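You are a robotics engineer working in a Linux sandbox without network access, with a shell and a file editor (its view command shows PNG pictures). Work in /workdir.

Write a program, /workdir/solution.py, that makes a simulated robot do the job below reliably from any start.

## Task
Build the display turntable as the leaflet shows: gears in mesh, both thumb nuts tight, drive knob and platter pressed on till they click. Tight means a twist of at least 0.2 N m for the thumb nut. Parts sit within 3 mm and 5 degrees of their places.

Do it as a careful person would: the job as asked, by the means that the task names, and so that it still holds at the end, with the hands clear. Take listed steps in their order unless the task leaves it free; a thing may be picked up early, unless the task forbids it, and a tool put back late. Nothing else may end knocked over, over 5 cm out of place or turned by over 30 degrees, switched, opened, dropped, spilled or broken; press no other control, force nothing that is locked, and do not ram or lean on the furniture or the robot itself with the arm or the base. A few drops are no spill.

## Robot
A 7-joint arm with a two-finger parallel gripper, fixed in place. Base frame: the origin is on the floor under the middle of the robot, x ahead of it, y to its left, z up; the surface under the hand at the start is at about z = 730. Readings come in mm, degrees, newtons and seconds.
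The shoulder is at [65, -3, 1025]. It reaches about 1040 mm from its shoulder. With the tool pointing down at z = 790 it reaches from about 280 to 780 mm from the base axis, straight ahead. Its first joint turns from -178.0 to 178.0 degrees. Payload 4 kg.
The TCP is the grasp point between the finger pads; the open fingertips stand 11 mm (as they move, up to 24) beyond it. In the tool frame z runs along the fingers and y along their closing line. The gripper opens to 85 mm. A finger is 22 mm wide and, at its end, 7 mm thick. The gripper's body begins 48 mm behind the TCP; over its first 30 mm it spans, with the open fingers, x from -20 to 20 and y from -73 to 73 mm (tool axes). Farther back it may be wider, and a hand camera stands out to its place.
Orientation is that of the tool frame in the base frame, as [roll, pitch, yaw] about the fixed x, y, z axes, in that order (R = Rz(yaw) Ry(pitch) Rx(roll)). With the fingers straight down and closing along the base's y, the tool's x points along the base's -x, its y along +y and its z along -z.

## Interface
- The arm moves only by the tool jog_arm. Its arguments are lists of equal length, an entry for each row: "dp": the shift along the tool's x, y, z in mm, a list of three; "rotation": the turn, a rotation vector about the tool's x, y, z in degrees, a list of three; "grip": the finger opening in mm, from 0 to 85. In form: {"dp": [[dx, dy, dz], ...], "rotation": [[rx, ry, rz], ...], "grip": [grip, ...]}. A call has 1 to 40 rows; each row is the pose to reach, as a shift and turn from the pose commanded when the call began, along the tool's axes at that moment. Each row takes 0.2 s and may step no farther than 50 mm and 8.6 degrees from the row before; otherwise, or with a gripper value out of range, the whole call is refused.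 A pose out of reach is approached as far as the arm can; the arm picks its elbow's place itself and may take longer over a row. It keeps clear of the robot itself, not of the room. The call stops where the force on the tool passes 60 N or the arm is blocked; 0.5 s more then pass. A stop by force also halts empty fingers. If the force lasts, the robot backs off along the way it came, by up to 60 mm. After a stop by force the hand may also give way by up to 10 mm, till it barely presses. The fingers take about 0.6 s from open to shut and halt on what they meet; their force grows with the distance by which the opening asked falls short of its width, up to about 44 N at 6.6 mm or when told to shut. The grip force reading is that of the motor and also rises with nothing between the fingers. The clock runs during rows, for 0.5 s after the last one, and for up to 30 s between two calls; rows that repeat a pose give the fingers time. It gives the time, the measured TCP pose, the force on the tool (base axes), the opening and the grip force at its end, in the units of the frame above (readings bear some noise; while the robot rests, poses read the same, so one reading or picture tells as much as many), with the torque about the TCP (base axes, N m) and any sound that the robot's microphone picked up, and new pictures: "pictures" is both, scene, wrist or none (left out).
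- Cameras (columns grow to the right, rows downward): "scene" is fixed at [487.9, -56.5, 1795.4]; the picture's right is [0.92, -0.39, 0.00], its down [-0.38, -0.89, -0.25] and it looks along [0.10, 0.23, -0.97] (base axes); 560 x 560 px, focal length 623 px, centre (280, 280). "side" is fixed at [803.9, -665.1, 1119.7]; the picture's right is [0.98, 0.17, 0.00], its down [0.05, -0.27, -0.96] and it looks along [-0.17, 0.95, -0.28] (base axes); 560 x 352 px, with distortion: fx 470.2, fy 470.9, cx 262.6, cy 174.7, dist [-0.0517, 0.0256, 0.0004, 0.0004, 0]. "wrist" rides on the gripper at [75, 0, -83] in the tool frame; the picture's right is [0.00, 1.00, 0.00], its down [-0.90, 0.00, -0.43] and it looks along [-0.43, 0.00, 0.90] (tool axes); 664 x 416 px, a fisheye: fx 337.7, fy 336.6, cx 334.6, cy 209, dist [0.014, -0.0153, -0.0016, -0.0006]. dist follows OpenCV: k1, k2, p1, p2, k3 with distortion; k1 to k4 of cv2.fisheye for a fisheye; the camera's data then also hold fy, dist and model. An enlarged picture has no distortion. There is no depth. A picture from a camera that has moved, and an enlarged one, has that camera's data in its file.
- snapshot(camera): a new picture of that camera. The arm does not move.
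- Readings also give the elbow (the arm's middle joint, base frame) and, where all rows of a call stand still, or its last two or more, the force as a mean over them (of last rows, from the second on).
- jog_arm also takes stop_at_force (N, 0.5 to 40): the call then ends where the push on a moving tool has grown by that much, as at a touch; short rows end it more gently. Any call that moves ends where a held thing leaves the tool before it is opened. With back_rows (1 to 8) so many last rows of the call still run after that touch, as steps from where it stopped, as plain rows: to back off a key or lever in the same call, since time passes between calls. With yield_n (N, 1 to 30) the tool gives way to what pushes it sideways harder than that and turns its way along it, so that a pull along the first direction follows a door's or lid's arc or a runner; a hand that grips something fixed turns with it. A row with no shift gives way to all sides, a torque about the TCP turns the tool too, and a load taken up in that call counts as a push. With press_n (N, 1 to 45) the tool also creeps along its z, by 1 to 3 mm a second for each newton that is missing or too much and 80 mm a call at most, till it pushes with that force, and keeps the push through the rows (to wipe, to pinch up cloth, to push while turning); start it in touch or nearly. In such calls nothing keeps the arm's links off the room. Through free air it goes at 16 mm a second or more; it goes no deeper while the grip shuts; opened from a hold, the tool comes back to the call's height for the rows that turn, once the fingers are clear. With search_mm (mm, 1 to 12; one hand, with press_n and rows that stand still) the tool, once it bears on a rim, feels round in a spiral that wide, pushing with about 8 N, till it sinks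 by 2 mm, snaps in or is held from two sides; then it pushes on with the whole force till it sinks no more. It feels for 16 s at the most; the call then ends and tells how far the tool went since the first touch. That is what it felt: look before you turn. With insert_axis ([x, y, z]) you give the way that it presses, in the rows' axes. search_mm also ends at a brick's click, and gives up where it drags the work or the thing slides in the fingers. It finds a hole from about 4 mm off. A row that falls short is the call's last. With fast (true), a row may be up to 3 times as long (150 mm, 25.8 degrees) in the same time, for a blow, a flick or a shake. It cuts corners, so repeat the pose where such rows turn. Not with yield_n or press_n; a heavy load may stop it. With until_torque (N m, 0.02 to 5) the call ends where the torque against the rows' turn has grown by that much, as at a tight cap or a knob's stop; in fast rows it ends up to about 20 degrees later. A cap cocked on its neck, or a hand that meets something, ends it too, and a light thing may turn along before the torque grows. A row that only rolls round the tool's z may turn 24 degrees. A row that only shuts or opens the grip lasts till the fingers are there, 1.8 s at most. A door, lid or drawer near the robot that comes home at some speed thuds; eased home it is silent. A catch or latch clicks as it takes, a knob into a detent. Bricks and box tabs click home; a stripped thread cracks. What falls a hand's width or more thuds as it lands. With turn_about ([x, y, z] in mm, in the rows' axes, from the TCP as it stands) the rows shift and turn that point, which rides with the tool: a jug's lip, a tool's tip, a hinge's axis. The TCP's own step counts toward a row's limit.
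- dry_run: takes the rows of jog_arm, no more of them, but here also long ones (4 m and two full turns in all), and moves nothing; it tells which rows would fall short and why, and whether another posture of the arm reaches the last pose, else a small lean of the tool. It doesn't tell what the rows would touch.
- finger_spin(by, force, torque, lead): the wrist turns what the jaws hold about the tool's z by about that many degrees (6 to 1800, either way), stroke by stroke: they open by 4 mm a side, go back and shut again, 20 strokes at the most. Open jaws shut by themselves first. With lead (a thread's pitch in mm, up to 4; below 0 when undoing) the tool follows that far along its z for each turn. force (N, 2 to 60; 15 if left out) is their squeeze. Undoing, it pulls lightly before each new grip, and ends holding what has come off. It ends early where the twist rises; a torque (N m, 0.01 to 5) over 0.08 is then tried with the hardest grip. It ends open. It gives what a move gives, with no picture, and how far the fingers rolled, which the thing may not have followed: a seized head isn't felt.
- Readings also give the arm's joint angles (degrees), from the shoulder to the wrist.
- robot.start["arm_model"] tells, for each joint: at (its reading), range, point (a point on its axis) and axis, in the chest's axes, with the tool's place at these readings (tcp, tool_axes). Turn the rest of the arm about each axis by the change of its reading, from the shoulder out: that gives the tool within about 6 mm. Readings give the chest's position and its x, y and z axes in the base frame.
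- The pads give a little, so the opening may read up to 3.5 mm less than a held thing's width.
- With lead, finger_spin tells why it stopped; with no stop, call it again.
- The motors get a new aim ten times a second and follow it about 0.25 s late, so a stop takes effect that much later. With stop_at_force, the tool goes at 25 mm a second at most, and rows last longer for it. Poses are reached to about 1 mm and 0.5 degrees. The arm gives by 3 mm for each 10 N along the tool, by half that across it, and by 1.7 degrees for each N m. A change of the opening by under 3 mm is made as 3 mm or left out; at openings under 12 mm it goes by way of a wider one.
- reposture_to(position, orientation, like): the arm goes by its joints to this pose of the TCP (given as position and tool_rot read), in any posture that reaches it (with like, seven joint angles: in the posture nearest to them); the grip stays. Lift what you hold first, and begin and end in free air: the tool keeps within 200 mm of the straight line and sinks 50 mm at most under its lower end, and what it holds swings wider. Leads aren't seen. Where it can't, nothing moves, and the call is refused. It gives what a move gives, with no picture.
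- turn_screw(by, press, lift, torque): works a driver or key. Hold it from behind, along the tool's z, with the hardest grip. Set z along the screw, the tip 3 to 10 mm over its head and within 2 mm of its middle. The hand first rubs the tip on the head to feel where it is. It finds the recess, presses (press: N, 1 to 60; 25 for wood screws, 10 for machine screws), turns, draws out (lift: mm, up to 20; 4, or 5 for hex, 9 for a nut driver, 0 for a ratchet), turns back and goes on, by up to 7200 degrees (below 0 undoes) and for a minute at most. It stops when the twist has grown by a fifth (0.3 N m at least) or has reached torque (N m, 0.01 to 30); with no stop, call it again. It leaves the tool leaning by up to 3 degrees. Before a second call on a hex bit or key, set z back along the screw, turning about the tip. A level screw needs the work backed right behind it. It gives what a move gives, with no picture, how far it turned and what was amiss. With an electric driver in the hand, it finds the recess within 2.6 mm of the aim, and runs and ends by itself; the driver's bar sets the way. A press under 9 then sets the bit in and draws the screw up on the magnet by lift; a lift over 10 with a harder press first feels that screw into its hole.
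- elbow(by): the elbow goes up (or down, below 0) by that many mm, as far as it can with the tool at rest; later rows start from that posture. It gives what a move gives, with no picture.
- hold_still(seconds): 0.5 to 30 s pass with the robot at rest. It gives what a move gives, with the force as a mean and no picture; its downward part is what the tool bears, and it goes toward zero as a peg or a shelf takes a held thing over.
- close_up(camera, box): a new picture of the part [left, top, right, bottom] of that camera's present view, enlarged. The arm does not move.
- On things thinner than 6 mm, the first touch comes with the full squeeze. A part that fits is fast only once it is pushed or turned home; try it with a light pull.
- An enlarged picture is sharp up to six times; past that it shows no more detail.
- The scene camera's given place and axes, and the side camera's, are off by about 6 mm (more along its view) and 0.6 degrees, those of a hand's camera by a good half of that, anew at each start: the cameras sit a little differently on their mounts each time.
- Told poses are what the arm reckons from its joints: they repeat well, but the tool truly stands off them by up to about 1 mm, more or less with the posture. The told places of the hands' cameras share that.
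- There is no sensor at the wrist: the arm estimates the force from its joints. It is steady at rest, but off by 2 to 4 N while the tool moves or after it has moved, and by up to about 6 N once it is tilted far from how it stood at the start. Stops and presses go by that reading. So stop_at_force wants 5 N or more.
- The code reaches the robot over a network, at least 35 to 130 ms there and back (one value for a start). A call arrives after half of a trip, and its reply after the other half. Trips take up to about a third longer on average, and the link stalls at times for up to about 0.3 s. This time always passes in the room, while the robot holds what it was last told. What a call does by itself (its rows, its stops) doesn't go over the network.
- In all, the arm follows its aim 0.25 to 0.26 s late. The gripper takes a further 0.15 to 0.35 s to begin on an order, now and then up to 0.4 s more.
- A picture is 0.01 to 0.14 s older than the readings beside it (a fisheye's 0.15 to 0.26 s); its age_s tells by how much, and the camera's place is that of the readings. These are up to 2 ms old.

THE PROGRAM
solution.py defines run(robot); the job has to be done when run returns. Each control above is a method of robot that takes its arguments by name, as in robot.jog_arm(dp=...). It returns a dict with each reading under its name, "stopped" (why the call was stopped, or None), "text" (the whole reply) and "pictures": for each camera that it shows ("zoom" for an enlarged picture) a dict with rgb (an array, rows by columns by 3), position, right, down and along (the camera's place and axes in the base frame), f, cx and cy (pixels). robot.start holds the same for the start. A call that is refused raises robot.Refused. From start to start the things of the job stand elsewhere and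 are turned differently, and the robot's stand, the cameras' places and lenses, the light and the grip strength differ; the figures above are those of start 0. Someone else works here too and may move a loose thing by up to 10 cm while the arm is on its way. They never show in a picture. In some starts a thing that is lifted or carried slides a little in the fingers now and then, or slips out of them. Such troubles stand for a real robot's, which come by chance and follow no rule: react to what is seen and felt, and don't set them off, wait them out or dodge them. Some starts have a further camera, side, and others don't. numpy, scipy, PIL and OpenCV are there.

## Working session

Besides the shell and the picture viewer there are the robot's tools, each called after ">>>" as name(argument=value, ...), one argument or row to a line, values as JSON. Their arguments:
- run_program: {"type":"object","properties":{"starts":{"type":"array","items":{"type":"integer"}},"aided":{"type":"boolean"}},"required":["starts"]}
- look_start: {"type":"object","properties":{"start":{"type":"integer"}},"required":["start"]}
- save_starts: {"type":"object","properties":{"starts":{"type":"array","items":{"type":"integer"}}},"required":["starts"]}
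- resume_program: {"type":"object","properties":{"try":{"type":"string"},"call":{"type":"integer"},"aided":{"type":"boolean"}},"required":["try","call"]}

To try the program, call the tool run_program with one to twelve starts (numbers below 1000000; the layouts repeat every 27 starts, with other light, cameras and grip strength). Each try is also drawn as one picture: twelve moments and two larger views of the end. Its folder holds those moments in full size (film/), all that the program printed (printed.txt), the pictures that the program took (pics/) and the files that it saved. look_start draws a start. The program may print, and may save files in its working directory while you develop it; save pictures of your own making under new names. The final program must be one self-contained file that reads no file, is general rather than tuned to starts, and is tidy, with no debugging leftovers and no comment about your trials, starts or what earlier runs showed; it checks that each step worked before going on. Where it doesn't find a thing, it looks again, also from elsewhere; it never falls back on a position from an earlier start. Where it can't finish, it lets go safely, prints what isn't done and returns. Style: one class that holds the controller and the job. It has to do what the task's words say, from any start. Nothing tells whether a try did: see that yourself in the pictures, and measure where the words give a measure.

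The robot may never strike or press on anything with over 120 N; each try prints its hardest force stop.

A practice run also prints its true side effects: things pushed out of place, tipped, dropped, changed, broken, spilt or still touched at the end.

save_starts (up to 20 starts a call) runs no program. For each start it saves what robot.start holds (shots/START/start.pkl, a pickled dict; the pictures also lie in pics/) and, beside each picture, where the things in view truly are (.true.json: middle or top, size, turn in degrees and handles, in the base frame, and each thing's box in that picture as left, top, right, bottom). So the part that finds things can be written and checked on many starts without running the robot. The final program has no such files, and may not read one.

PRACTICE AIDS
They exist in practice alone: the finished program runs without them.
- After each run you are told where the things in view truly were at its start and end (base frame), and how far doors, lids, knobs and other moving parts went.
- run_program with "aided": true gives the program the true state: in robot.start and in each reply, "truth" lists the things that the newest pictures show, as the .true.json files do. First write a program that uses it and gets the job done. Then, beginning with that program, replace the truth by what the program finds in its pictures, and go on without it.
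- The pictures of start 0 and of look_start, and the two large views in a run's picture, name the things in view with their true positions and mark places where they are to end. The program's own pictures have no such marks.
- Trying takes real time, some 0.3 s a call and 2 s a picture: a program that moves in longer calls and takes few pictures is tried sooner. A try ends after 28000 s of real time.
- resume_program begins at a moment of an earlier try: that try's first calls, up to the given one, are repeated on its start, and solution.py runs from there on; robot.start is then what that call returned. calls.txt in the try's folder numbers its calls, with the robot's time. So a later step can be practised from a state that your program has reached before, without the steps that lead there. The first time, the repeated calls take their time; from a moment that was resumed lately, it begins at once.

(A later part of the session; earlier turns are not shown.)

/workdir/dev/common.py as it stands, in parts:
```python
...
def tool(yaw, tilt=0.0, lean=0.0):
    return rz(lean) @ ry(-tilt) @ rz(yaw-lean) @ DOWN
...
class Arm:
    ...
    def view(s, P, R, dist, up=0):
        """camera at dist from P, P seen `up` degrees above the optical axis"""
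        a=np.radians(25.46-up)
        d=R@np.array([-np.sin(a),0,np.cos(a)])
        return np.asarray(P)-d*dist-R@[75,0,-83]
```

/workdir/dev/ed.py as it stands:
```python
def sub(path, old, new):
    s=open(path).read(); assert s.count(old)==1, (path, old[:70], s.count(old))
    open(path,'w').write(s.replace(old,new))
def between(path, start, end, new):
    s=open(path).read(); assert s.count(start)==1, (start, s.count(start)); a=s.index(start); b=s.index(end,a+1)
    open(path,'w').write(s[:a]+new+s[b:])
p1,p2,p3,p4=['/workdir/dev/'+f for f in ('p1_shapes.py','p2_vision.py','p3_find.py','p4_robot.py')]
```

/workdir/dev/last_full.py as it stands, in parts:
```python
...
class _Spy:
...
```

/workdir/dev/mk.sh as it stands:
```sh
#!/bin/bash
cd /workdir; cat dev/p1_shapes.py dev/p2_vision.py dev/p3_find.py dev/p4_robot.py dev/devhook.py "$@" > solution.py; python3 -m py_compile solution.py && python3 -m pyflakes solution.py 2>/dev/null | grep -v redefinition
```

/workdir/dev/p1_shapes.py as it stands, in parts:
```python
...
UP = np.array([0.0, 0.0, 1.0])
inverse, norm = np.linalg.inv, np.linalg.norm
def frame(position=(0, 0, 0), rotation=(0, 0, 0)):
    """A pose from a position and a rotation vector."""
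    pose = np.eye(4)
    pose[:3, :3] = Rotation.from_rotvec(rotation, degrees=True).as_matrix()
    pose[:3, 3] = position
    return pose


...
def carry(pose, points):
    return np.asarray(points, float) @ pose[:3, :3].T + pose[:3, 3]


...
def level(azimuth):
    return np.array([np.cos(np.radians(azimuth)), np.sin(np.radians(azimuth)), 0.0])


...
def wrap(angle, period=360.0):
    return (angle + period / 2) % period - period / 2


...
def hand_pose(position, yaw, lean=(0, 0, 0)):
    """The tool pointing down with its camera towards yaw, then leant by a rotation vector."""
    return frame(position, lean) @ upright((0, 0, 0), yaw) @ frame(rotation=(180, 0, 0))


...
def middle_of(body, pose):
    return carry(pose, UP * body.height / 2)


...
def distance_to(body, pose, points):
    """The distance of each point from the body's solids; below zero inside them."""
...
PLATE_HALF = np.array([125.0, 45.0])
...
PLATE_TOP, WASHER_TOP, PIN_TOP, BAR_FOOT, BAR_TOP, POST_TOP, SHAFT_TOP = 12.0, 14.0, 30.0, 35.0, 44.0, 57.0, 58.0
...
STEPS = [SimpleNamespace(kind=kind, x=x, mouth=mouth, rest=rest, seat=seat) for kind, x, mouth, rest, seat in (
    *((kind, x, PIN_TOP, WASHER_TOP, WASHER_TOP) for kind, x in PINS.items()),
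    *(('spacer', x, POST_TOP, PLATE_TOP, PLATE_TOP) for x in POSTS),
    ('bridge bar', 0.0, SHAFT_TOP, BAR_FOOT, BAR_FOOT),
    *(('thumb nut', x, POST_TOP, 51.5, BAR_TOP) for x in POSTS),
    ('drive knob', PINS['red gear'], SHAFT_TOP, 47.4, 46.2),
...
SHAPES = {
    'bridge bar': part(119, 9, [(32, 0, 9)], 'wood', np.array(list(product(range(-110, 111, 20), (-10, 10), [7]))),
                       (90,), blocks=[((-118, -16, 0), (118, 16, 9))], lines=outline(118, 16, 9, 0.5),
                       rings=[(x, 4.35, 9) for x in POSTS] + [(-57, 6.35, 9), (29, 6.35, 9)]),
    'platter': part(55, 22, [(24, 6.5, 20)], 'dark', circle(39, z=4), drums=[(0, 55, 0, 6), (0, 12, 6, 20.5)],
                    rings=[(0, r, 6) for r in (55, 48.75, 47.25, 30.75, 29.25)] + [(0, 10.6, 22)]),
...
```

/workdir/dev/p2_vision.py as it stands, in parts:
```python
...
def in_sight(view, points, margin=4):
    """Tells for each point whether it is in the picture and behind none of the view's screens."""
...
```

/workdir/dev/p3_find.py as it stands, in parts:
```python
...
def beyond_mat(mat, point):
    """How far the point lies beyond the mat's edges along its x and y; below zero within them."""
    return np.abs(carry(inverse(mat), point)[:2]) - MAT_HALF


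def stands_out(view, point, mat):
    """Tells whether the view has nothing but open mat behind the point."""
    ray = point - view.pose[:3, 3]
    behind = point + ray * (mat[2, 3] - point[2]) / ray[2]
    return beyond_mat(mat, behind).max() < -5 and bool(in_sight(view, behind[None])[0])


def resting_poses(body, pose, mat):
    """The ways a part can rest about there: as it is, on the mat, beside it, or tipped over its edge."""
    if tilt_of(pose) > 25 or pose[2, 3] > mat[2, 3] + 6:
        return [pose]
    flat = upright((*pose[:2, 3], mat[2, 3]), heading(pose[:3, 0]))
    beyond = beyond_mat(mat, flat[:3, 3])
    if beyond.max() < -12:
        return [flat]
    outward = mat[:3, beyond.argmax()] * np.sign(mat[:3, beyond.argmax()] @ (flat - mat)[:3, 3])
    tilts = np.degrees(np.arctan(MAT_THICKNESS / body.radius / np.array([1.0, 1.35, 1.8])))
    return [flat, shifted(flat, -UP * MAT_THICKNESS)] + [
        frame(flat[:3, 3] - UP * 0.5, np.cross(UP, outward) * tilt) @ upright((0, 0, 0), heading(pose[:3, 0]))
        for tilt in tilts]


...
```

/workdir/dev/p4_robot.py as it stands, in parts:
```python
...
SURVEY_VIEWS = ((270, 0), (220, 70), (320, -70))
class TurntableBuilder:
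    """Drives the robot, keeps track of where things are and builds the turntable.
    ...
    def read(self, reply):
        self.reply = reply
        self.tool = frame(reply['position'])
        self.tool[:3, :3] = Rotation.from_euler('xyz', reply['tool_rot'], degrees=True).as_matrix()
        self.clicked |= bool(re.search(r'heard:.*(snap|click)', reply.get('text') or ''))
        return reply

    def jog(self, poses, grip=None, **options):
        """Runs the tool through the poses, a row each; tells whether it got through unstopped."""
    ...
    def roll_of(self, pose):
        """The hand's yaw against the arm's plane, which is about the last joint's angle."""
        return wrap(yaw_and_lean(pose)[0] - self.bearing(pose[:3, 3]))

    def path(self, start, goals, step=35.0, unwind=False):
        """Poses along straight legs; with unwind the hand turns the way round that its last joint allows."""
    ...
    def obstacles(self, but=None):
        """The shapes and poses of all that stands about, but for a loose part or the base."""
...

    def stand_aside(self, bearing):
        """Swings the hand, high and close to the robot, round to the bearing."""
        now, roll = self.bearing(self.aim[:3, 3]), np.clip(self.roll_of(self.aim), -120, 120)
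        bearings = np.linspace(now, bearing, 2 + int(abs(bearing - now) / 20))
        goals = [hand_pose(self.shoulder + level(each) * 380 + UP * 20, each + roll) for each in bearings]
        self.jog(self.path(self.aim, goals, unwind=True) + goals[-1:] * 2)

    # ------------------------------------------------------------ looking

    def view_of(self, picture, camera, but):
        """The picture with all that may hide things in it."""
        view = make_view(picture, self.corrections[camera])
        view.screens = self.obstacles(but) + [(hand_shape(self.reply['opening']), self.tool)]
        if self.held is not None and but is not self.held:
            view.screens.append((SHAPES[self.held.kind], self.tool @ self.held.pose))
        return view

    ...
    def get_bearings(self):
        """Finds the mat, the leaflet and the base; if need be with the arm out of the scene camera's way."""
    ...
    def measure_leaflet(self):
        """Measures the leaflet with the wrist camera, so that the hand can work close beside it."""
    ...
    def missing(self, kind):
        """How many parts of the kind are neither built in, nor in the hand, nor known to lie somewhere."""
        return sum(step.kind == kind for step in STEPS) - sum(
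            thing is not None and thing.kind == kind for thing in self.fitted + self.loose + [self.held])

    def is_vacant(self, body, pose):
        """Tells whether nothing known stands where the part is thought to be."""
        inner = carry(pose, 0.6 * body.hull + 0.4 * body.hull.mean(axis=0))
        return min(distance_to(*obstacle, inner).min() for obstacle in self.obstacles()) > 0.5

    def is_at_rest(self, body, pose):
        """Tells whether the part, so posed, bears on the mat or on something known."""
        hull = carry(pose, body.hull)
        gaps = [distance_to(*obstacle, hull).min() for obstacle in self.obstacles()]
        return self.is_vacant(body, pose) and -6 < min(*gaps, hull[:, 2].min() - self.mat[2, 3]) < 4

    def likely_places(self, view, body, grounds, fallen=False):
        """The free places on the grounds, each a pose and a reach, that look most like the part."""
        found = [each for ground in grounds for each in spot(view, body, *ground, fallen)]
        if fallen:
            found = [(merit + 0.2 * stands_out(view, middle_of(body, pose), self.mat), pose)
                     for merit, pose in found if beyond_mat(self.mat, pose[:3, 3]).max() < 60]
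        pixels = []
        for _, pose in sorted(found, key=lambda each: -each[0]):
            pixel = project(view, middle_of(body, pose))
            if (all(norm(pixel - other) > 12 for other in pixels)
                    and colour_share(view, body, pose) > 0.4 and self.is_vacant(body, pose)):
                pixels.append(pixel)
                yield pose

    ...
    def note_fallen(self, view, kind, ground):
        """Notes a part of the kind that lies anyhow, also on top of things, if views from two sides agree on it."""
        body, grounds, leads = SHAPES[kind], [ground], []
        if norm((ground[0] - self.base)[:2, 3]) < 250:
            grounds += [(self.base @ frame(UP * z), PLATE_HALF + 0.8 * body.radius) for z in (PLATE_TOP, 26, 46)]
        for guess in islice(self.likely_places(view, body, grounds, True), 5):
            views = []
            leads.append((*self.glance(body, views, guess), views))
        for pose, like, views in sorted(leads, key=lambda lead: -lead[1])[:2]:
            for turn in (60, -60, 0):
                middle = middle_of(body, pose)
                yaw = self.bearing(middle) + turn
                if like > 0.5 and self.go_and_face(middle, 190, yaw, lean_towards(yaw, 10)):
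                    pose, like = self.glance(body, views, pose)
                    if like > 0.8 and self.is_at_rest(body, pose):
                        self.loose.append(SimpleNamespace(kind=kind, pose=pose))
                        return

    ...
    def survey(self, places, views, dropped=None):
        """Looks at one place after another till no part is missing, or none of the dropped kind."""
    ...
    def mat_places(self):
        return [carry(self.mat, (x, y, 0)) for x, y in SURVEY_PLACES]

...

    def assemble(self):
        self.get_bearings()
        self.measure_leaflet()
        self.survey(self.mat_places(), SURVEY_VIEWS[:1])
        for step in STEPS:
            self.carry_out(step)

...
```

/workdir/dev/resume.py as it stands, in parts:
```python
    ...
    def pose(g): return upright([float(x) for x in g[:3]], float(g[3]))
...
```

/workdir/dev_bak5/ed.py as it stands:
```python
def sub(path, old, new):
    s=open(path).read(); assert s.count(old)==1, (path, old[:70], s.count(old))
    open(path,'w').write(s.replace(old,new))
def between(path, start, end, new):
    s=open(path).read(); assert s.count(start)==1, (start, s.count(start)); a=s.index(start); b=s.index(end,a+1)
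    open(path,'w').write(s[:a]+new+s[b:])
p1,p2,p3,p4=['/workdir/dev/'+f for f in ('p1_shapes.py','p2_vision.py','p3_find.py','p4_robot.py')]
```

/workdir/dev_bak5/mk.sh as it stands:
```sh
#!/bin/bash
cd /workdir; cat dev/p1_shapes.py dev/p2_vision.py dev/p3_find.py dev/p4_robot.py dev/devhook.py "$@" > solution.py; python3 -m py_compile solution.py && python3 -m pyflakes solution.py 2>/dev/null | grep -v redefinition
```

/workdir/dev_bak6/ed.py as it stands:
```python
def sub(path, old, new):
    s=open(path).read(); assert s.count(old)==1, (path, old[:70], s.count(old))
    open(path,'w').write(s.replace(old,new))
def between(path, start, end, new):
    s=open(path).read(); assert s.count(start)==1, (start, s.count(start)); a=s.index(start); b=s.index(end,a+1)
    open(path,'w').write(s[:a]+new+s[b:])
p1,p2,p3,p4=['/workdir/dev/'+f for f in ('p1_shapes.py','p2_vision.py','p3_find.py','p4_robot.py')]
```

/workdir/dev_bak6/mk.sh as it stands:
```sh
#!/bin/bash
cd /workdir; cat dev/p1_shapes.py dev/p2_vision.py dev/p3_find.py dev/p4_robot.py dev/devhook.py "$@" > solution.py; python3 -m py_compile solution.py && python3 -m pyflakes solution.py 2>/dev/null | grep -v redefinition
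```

```bash
cd /workdir; cat > /tmp/e.py <<'E'
import sys; sys.path.insert(0,'/workdir/dev')
from ed import *
between(p3,'def stands_out(view, point, mat):','def resting_poses','''def plainness(view, point, mat, base):
    """How plain the view is behind the point: 1 for the open mat, 0.5 for the base and 0 for all else."""
    ray = point - view.pose[:3, 3]
    behind = point + ray * (mat[2, 3] - point[2]) / ray[2]
    if (np.abs(carry(inverse(base), behind)[:2]) < PLATE_HALF).all():
        return 0.5
    return float(beyond_mat(mat, behind).max() < -5 and in_sight(view, behind[None])[0])


''')
sub(p4,'0.2 * stands_out(view, middle_of(body, pose), self.mat), pose)','0.2 * plainness(view, middle_of(body, pose), self.mat, self.base), pose)')
between(p4,'    def is_at_rest(self, body, pose):','    def likely_places','''    def is_at_rest(self, body, pose):
        """Tells whether the part, so posed, bears on the mat or on something known, by its outside or by a bore."""
        outside, bores = (min(points[:, 2].min() - self.mat[2, 3],
                              *(distance_to(*obstacle, points).min() for obstacle in self.obstacles()))
                          for points in (carry(pose, body.hull), carry(pose, [(x, 0, z) for x, _, z in body.rings])))
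        return self.is_vacant(body, pose) and outside > -6 and min(outside, bores) < 4

''')
sub(p4,'''        body, grounds, leads = SHAPES[kind], [ground], []
        if norm((ground[0] - self.base)[:2, 3]) < 250:
            grounds += [(self.base @ frame(UP * z), PLATE_HALF + 0.8 * body.radius) for z in (PLATE_TOP, 26, 46)]
        for guess in islice(self.likely_places(view, body, grounds, True), 5):
''','''        body, step, grounds, guesses, leads = SHAPES[kind], STEPS[len(self.done)], [ground], [], []
        if norm((ground[0] - self.base)[:2, 3]) < 250:
            grounds += [(self.base @ frame(UP * z), PLATE_HALF + 0.8 * body.radius) for z in (PLATE_TOP, 26, 46)]
            guesses.append(self.base @ frame((step.x, 0, step.mouth - 4)))
        for guess in (*guesses, *islice(self.likely_places(view, body, grounds, True), 5)):
''')
sub(p4,'''    # ------------------------------------------------------------ looking
''','''    def unwind_shoulder(self):
        """Turns the shoulder towards the hand if the arm reaches there over backwards."""
        bearing = self.bearing(self.tool[:3, 3])
        if abs(wrap(self.reply['joint angles'][0] - bearing)) > 90:
            self.read(self.robot.reposture_to(position=self.aside(bearing, 0)[:3, 3].tolist(),
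                                              orientation=[180, 0, bearing], like=[bearing, 10, 0, 100, 0, 70, 0]))
            self.aim = self.tool.copy()

    # ------------------------------------------------------------ looking
''')
between(p4,'    def stand_aside(self, bearing):','    def unwind_shoulder','''    def aside(self, bearing, roll):
        """The tool pose at the bearing that is high and close to the robot."""
        return hand_pose(self.shoulder + level(bearing) * 380 + UP * 20, bearing + roll)

    def stand_aside(self, bearing):
        """Swings the hand round to the bearing, out of everything's way."""
        now, roll = self.bearing(self.aim[:3, 3]), np.clip(self.roll_of(self.aim), -120, 120)
        goals = [self.aside(each, roll) for each in np.linspace(now, bearing, 2 + int(abs(bearing - now) / 20))]
        self.jog(self.path(self.aim, goals, unwind=True) + goals[-1:] * 2)

''')
sub(p4,'''    def assemble(self):
''','''    def assemble(self):
        self.unwind_shoulder()
''')
E
python3 /tmp/e.py
cat > dev/e10.py <<'E'

def run(robot):
    b = TurntableBuilder(_Spy(robot))
    b.unwind_shoulder()
    b.get_bearings()
    b.measure_leaflet()
    b.survey(b.mat_places(), SURVEY_VIEWS[:1])
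    print('missing', [k for k in SHAPES if b.missing(k)])
E
dev/mk.sh dev/e10.py
```

```text
(no output)
```

>>> run_program(
  starts=[1084,1090,1096,1112,1122,1087],
  aided=true,
)

```text
start 1084: the program ran to its end; ended at 72 s after 40 calls; force stops 0; side effects: none; picture: runs/039_start1084/film.png
truly, at the start (base frame, mm): turntable base middle [516.0, 141.0, 760.0], turned -85.0 degrees; red gear middle [436.0, 382.0, 754.0], turned 170.0 degrees; yellow gear middle [377.0, 494.0, 741.0], turned -52.0 degrees; white gear middle [572.0, 405.0, 754.0], turned -67.0 degrees; bridge bar middle [384.0, 172.0, 736.0], turned 79.0 degrees; spacer middle [342.0, 401.0, 743.0], turned 50.0 degrees; spacer middle [486.0, 431.0, 743.0], turned -116.0 degrees; model mount middle [500.0, -167.0, 765.0], turned 159.0 degrees; thumb nut middle [617.0, -192.0, 738.0], turned 152.0 degrees; thumb nut middle [681.0, -142.0, 738.0], turned 156.0 degrees; drive knob middle [406.0, -81.0, 742.0], turned -129.0 degrees; platter middle [510.0, -73.0, 743.0], turned -87.0 degrees; leaflet middle [688.0, 111.0, 865.0], turned -91.0 degrees
truly, at the end (base frame, mm): turntable base middle [516.0, 141.0, 760.0], turned -85.0 degrees; red gear middle [436.0, 382.0, 754.0], turned 170.0 degrees; yellow gear middle [377.0, 494.0, 741.0], turned -52.0 degrees; white gear middle [572.0, 405.0, 754.0], turned -67.0 degrees; bridge bar middle [384.0, 172.0, 736.0], turned 79.0 degrees; spacer middle [342.0, 401.0, 743.0], turned 50.0 degrees; spacer middle [486.0, 431.0, 743.0], turned -116.0 degrees; model mount middle [500.0, -167.0, 765.0], turned 159.0 degrees; thumb nut middle [617.0, -192.0, 738.0], turned 152.0 degrees; thumb nut middle [681.0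, -142.0, 738.0], turned 156.0 degrees; drive knob middle [406.0, -81.0, 742.0], turned -129.0 degrees; platter middle [510.0, -73.0, 743.0], turned -87.0 degrees; yellow plug middle [548.0, 585.0, 736.0], turned -90.0 degrees; yellow plug middle [548.0, 625.0, 736.0], turned -90.0 degrees; yellow lead middle [426.0, 605.0, 732.0]; leaflet middle [688.0, 111.0, 865.0], turned -91.0 degrees
missing ['white gear']

start 1090: the program ran to its end; ended at 74 s after 41 calls; force stops 0; side effects: none; picture: runs/039_start1090/film.png
truly, at the start (base frame, mm): turntable base middle [540.0, 268.0, 760.0], turned 135.0 degrees; red gear middle [434.0, 621.0, 754.0], turned -60.0 degrees; yellow gear middle [391.0, 209.0, 742.0], turned -151.0 degrees; white gear middle [359.0, 390.0, 754.0], turned 73.0 degrees; bridge bar middle [492.0, 205.0, 736.0], turned -44.0 degrees; spacer middle [253.0, 313.0, 741.0], turned 171.0 degrees; spacer middle [375.0, 573.0, 743.0], turned -16.0 degrees; model mount middle [727.0, 17.0, 765.0], turned -40.0 degrees; thumb nut middle [642.0, -31.0, 738.0], turned 97.0 degrees; thumb nut middle [650.0, 89.0, 738.0], turned -81.0 degrees; drive knob middle [613.0, 34.0, 742.0], turned 72.0 degrees; platter middle [762.0, 129.0, 743.0], turned -48.0 degrees
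truly, at the end (base frame, mm): turntable base middle [540.0, 268.0, 760.0], turned 135.0 degrees; red gear middle [434.0, 621.0, 754.0], turned -60.0 degrees; yellow gear middle [391.0, 209.0, 742.0], turned -151.0 degrees; white gear middle [359.0, 390.0, 754.0], turned 73.0 degrees; bridge bar middle [492.0, 205.0, 736.0], turned -44.0 degrees; spacer middle [253.0, 313.0, 741.0], turned 171.0 degrees; spacer middle [375.0, 573.0, 743.0], turned -16.0 degrees; model mount middle [727.0, 17.0, 765.0], turned -40.0 degrees; thumb nut middle [642.0, -31.0, 738.0], turned 97.0 degrees; thumb nut middle [650.0, 89.0, 738.0], turned -81.0 degrees; drive knob middle [613.0, 34.0, 742.0], turned 72.0 degrees; platter middle [762.0, 129.0, 743.0], turned -48.0 degrees; leaflet middle [636.0, 420.0, 865.0], turned -46.0 degrees
missing []

start 1096: the program ran to its end; ended at 84 s after 44 calls; force stops 0; side effects: none; picture: runs/039_start1096/film.png
truly, at the start (base frame, mm): turntable base middle [604.0, 336.0, 760.0], turned -39.0 degrees; red gear middle [272.0, 453.0, 754.0], turned -47.0 degrees; yellow gear middle [329.0, 590.0, 742.0], turned -39.0 degrees; white gear middle [367.0, 468.0, 754.0], turned 156.0 degrees; bridge bar middle [505.0, 258.0, 736.0], turned -58.0 degrees; spacer middle [518.0, 636.0, 743.0], turned 22.0 degrees; spacer middle [311.0, 376.0, 743.0], turned 138.0 degrees; model mount middle [904.0, 279.0, 765.0], turned -177.0 degrees; thumb nut middle [610.0, 97.0, 738.0], turned 100.0 degrees; thumb nut middle [682.0, 181.0, 738.0], turned -52.0 degrees; drive knob middle [634.0, 154.0, 742.0], turned -111.0 degrees; platter middle [816.0, 123.0, 743.0], turned 80.0 degrees
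truly, at the end (base frame, mm): turntable base middle [604.0, 336.0, 760.0], turned -39.0 degrees; red gear middle [272.0, 453.0, 754.0], turned -47.0 degrees; yellow gear middle [329.0, 590.0, 742.0], turned -39.0 degrees; white gear middle [367.0, 468.0, 754.0], turned 156.0 degrees; bridge bar middle [505.0, 258.0, 736.0], turned -58.0 degrees; spacer middle [518.0, 636.0, 743.0], turned 22.0 degrees; spacer middle [311.0, 376.0, 743.0], turned 138.0 degrees; model mount middle [904.0, 279.0, 765.0], turned -177.0 degrees; thumb nut middle [610.0, 97.0, 738.0], turned 100.0 degrees; thumb nut middle [682.0, 181.0, 738.0], turned -52.0 degrees; drive knob middle [634.0, 154.0, 742.0], turned -111.0 degrees; platter middle [816.0, 123.0, 743.0], turned 80.0 degrees; yellow plug middle [292.0, 695.0, 736.0], turned -45.0 degrees; yellow plug middle [264.0, 724.0, 736.0], turned -45.0 degrees; yellow lead middle [191.0, 623.0, 732.0]; leaflet middle [713.0, 478.0, 865.0], turned -44.0 degrees
missing []

start 1112: the program ran to its end; ended at 83 s after 42 calls; force stops 0; side effects: none; picture: runs/039_start1112/film.png
truly, at the start (base frame, mm): turntable base middle [522.0, 347.0, 760.0], turned -40.0 degrees; red gear middle [409.0, 575.0, 754.0], turned -14.0 degrees; yellow gear middle [296.0, 299.0, 742.0], turned 69.0 degrees; white gear middle [234.0, 423.0, 754.0], turned 162.0 degrees; bridge bar middle [445.0, 276.0, 736.0], turned -41.0 degrees; spacer middle [392.0, 460.0, 743.0], turned -150.0 degrees; spacer middle [343.0, 594.0, 743.0], turned 103.0 degrees; model mount middle [895.0, 285.0, 765.0], turned 57.0 degrees; thumb nut middle [594.0, 180.0, 738.0], turned -132.0 degrees; thumb nut middle [792.0, 81.0, 738.0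], turned -41.0 degrees; drive knob middle [419.0, 199.0, 742.0], turned 44.0 degrees; platter middle [647.0, 70.0, 743.0], turned -50.0 degrees
truly, at the end (base frame, mm): turntable base middle [522.0, 347.0, 760.0], turned -40.0 degrees; red gear middle [409.0, 575.0, 754.0], turned -14.0 degrees; yellow gear middle [296.0, 299.0, 742.0], turned 69.0 degrees; white gear middle [234.0, 423.0, 754.0], turned 162.0 degrees; bridge bar middle [445.0, 276.0, 736.0], turned -41.0 degrees; spacer middle [392.0, 460.0, 743.0], turned -150.0 degrees; spacer middle [343.0, 594.0, 743.0], turned 103.0 degrees; model mount middle [895.0, 285.0, 765.0], turned 57.0 degrees; thumb nut middle [594.0, 180.0, 738.0], turned -132.0 degrees; thumb nut middle [792.0, 81.0, 738.0], turned -41.0 degrees; drive knob middle [419.0, 199.0, 742.0], turned 44.0 degrees; platter middle [647.0, 70.0, 743.0], turned -50.0 degrees; leaflet middle [665.0, 449.0, 865.0], turned -46.0 degrees; black polish bottle middle [1003.0, -156.0, 767.0], turned -135.0 degrees
missing ['white gear']

start 1122: the program ran to its end; ended at 72 s after 41 calls; force stops 0; side effects: none; picture: runs/039_start1122/film.png
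truly, at the start (base frame, mm): turntable base middle [543.0, 359.0, 760.0], turned -50.0 degrees; red gear middle [207.0, 482.0, 753.0], turned -134.0 degrees; yellow gear middle [337.0, 513.0, 742.0], turned 82.0 degrees; white gear middle [327.0, 361.0, 754.0], turned -82.0 degrees; bridge bar middle [491.0, 272.0, 736.0], turned -45.0 degrees; spacer middle [390.0, 305.0, 743.0], turned 17.0 degrees; spacer middle [381.0, 554.0, 743.0], turned 32.0 degrees; model mount middle [735.0, 174.0, 765.0], turned 30.0 degrees; thumb nut middle [682.0, 101.0, 738.0], turned -74.0 degrees; thumb nut middle [766.0, 100.0, 738.0], turned -154.0 degrees; drive knob middle [587.0, 124.0, 742.0], turned 116.0 degrees; platter middle [884.0, 180.0, 743.0], turned 135.0 degrees
truly, at the end (base frame, mm): turntable base middle [543.0, 359.0, 760.0], turned -50.0 degrees; red gear middle [207.0, 482.0, 753.0], turned -134.0 degrees; yellow gear middle [337.0, 513.0, 742.0], turned 82.0 degrees; white gear middle [327.0, 361.0, 754.0], turned -82.0 degrees; bridge bar middle [491.0, 272.0, 736.0], turned -45.0 degrees; spacer middle [390.0, 305.0, 743.0], turned 17.0 degrees; spacer middle [381.0, 554.0, 743.0], turned 32.0 degrees; model mount middle [735.0, 174.0, 765.0], turned 30.0 degrees; thumb nut middle [682.0, 101.0, 738.0], turned -74.0 degrees; thumb nut middle [766.0, 100.0, 738.0], turned -154.0 degrees; drive knob middle [587.0, 124.0, 742.0], turned 116.0 degrees; platter middle [884.0, 180.0, 743.0], turned 135.0 degrees; leaflet middle [712.0, 467.0, 865.0], turned -44.0 degrees; black polish bottle middle [1039.0, -121.0, 767.0], turned -135.0 degrees
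missing []

start 1087: the program ran to its end; ended at 67 s after 39 calls; force stops 0; side effects: none; picture: runs/039_start1087/film.png
truly, at the start (base frame, mm): turntable base middle [592.0, 338.0, 760.0], turned -43.0 degrees; red gear middle [491.0, 489.0, 754.0], turned 17.0 degrees; yellow gear middle [305.0, 471.0, 742.0], turned 28.0 degrees; white gear middle [467.0, 680.0, 754.0], turned -173.0 degrees; bridge bar middle [483.0, 324.0, 736.0], turned 136.0 degrees; spacer middle [302.0, 394.0, 743.0], turned -24.0 degrees; spacer middle [344.0, 407.0, 743.0], turned 155.0 degrees; model mount middle [632.0, 159.0, 765.0], turned 22.0 degrees; thumb nut middle [667.0, 97.0, 738.0], turned 99.0 degrees; thumb nut middle [648.0, 31.0, 738.0], turned -36.0 degrees; drive knob middle [471.0, 226.0, 742.0], turned -163.0 degrees; platter middle [788.0, 124.0, 743.0], turned -43.0 degrees
truly, at the end (base frame, mm): turntable base middle [592.0, 338.0, 760.0], turned -43.0 degrees; red gear middle [491.0, 489.0, 754.0], turned 17.0 degrees; yellow gear middle [305.0, 471.0, 742.0], turned 28.0 degrees; white gear middle [467.0, 680.0, 754.0], turned -173.0 degrees; bridge bar middle [483.0, 324.0, 736.0], turned 136.0 degrees; spacer middle [302.0, 394.0, 743.0], turned -24.0 degrees; spacer middle [344.0, 407.0, 743.0], turned 155.0 degrees; model mount middle [632.0, 159.0, 765.0], turned 22.0 degrees; thumb nut middle [667.0, 97.0, 738.0], turned 99.0 degrees; thumb nut middle [648.0, 31.0, 738.0], turned -36.0 degrees; drive knob middle [471.0, 226.0, 742.0], turned -163.0 degrees; platter middle [788.0, 124.0, 743.0], turned -43.0 degrees; yellow plug middle [292.0, 695.0, 736.0], turned -45.0 degrees; yellow plug middle [264.0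, 724.0, 736.0], turned -45.0 degrees; leaflet middle [703.0, 483.0, 865.0], turned -45.0 degrees; yellow lead middle [191.0, 623.0, 732.0]
missing []
```

```bash
cd /workdir; ls; ls dev; wc -l dev/p*.py; ls runs | tail -20
```

```text
__pycache__
dev
dev_bak1
dev_bak2
dev_bak3
dev_bak4
dev_bak5
dev_bak6
pics
runs
shots
solution.py
start0
common.py
devhook.py
e1.py
e10.py
e2.py
e3.py
e4.py
e5.py
e6.py
e7.py
e8.py
e9.py
ed.py
fitbase.py
fitbase2.py
fitparts.py
geo.py
inject.py
inject2.py
last_full.py
lib.py
mk.sh
mont.py
old_p4.py
old_p4b.py
p1_shapes.py
p2_vision.py
p3_find.py
p4_robot.py
pic.py
post.py
res.sh
resume.py
show.py
slides.py
t1.py
t10.py
t11.py
t12.py
t13.py
t13b.py
t14.py
t15.py
t16.py
t17.py
t18.py
t19.py
t2.py
t20.py
t3.py
t4.py
t5.py
t6.py
t7.py
t8.py
t9.py
  296 dev/p1_shapes.py
  195 dev/p2_vision.py
  221 dev/p3_find.py
  956 dev/p4_robot.py
   14 dev/pic.py
    7 dev/post.py
 1689 total
034_start35
035_start35
036_start27
036_start28
036_start29
036_start30
036_start31
036_start32
036_start33
036_start34
036_start40
036_start45
036_start62
036_start63
039_start1084
039_start1087
039_start1090
039_start1096
039_start1112
039_start1122
```

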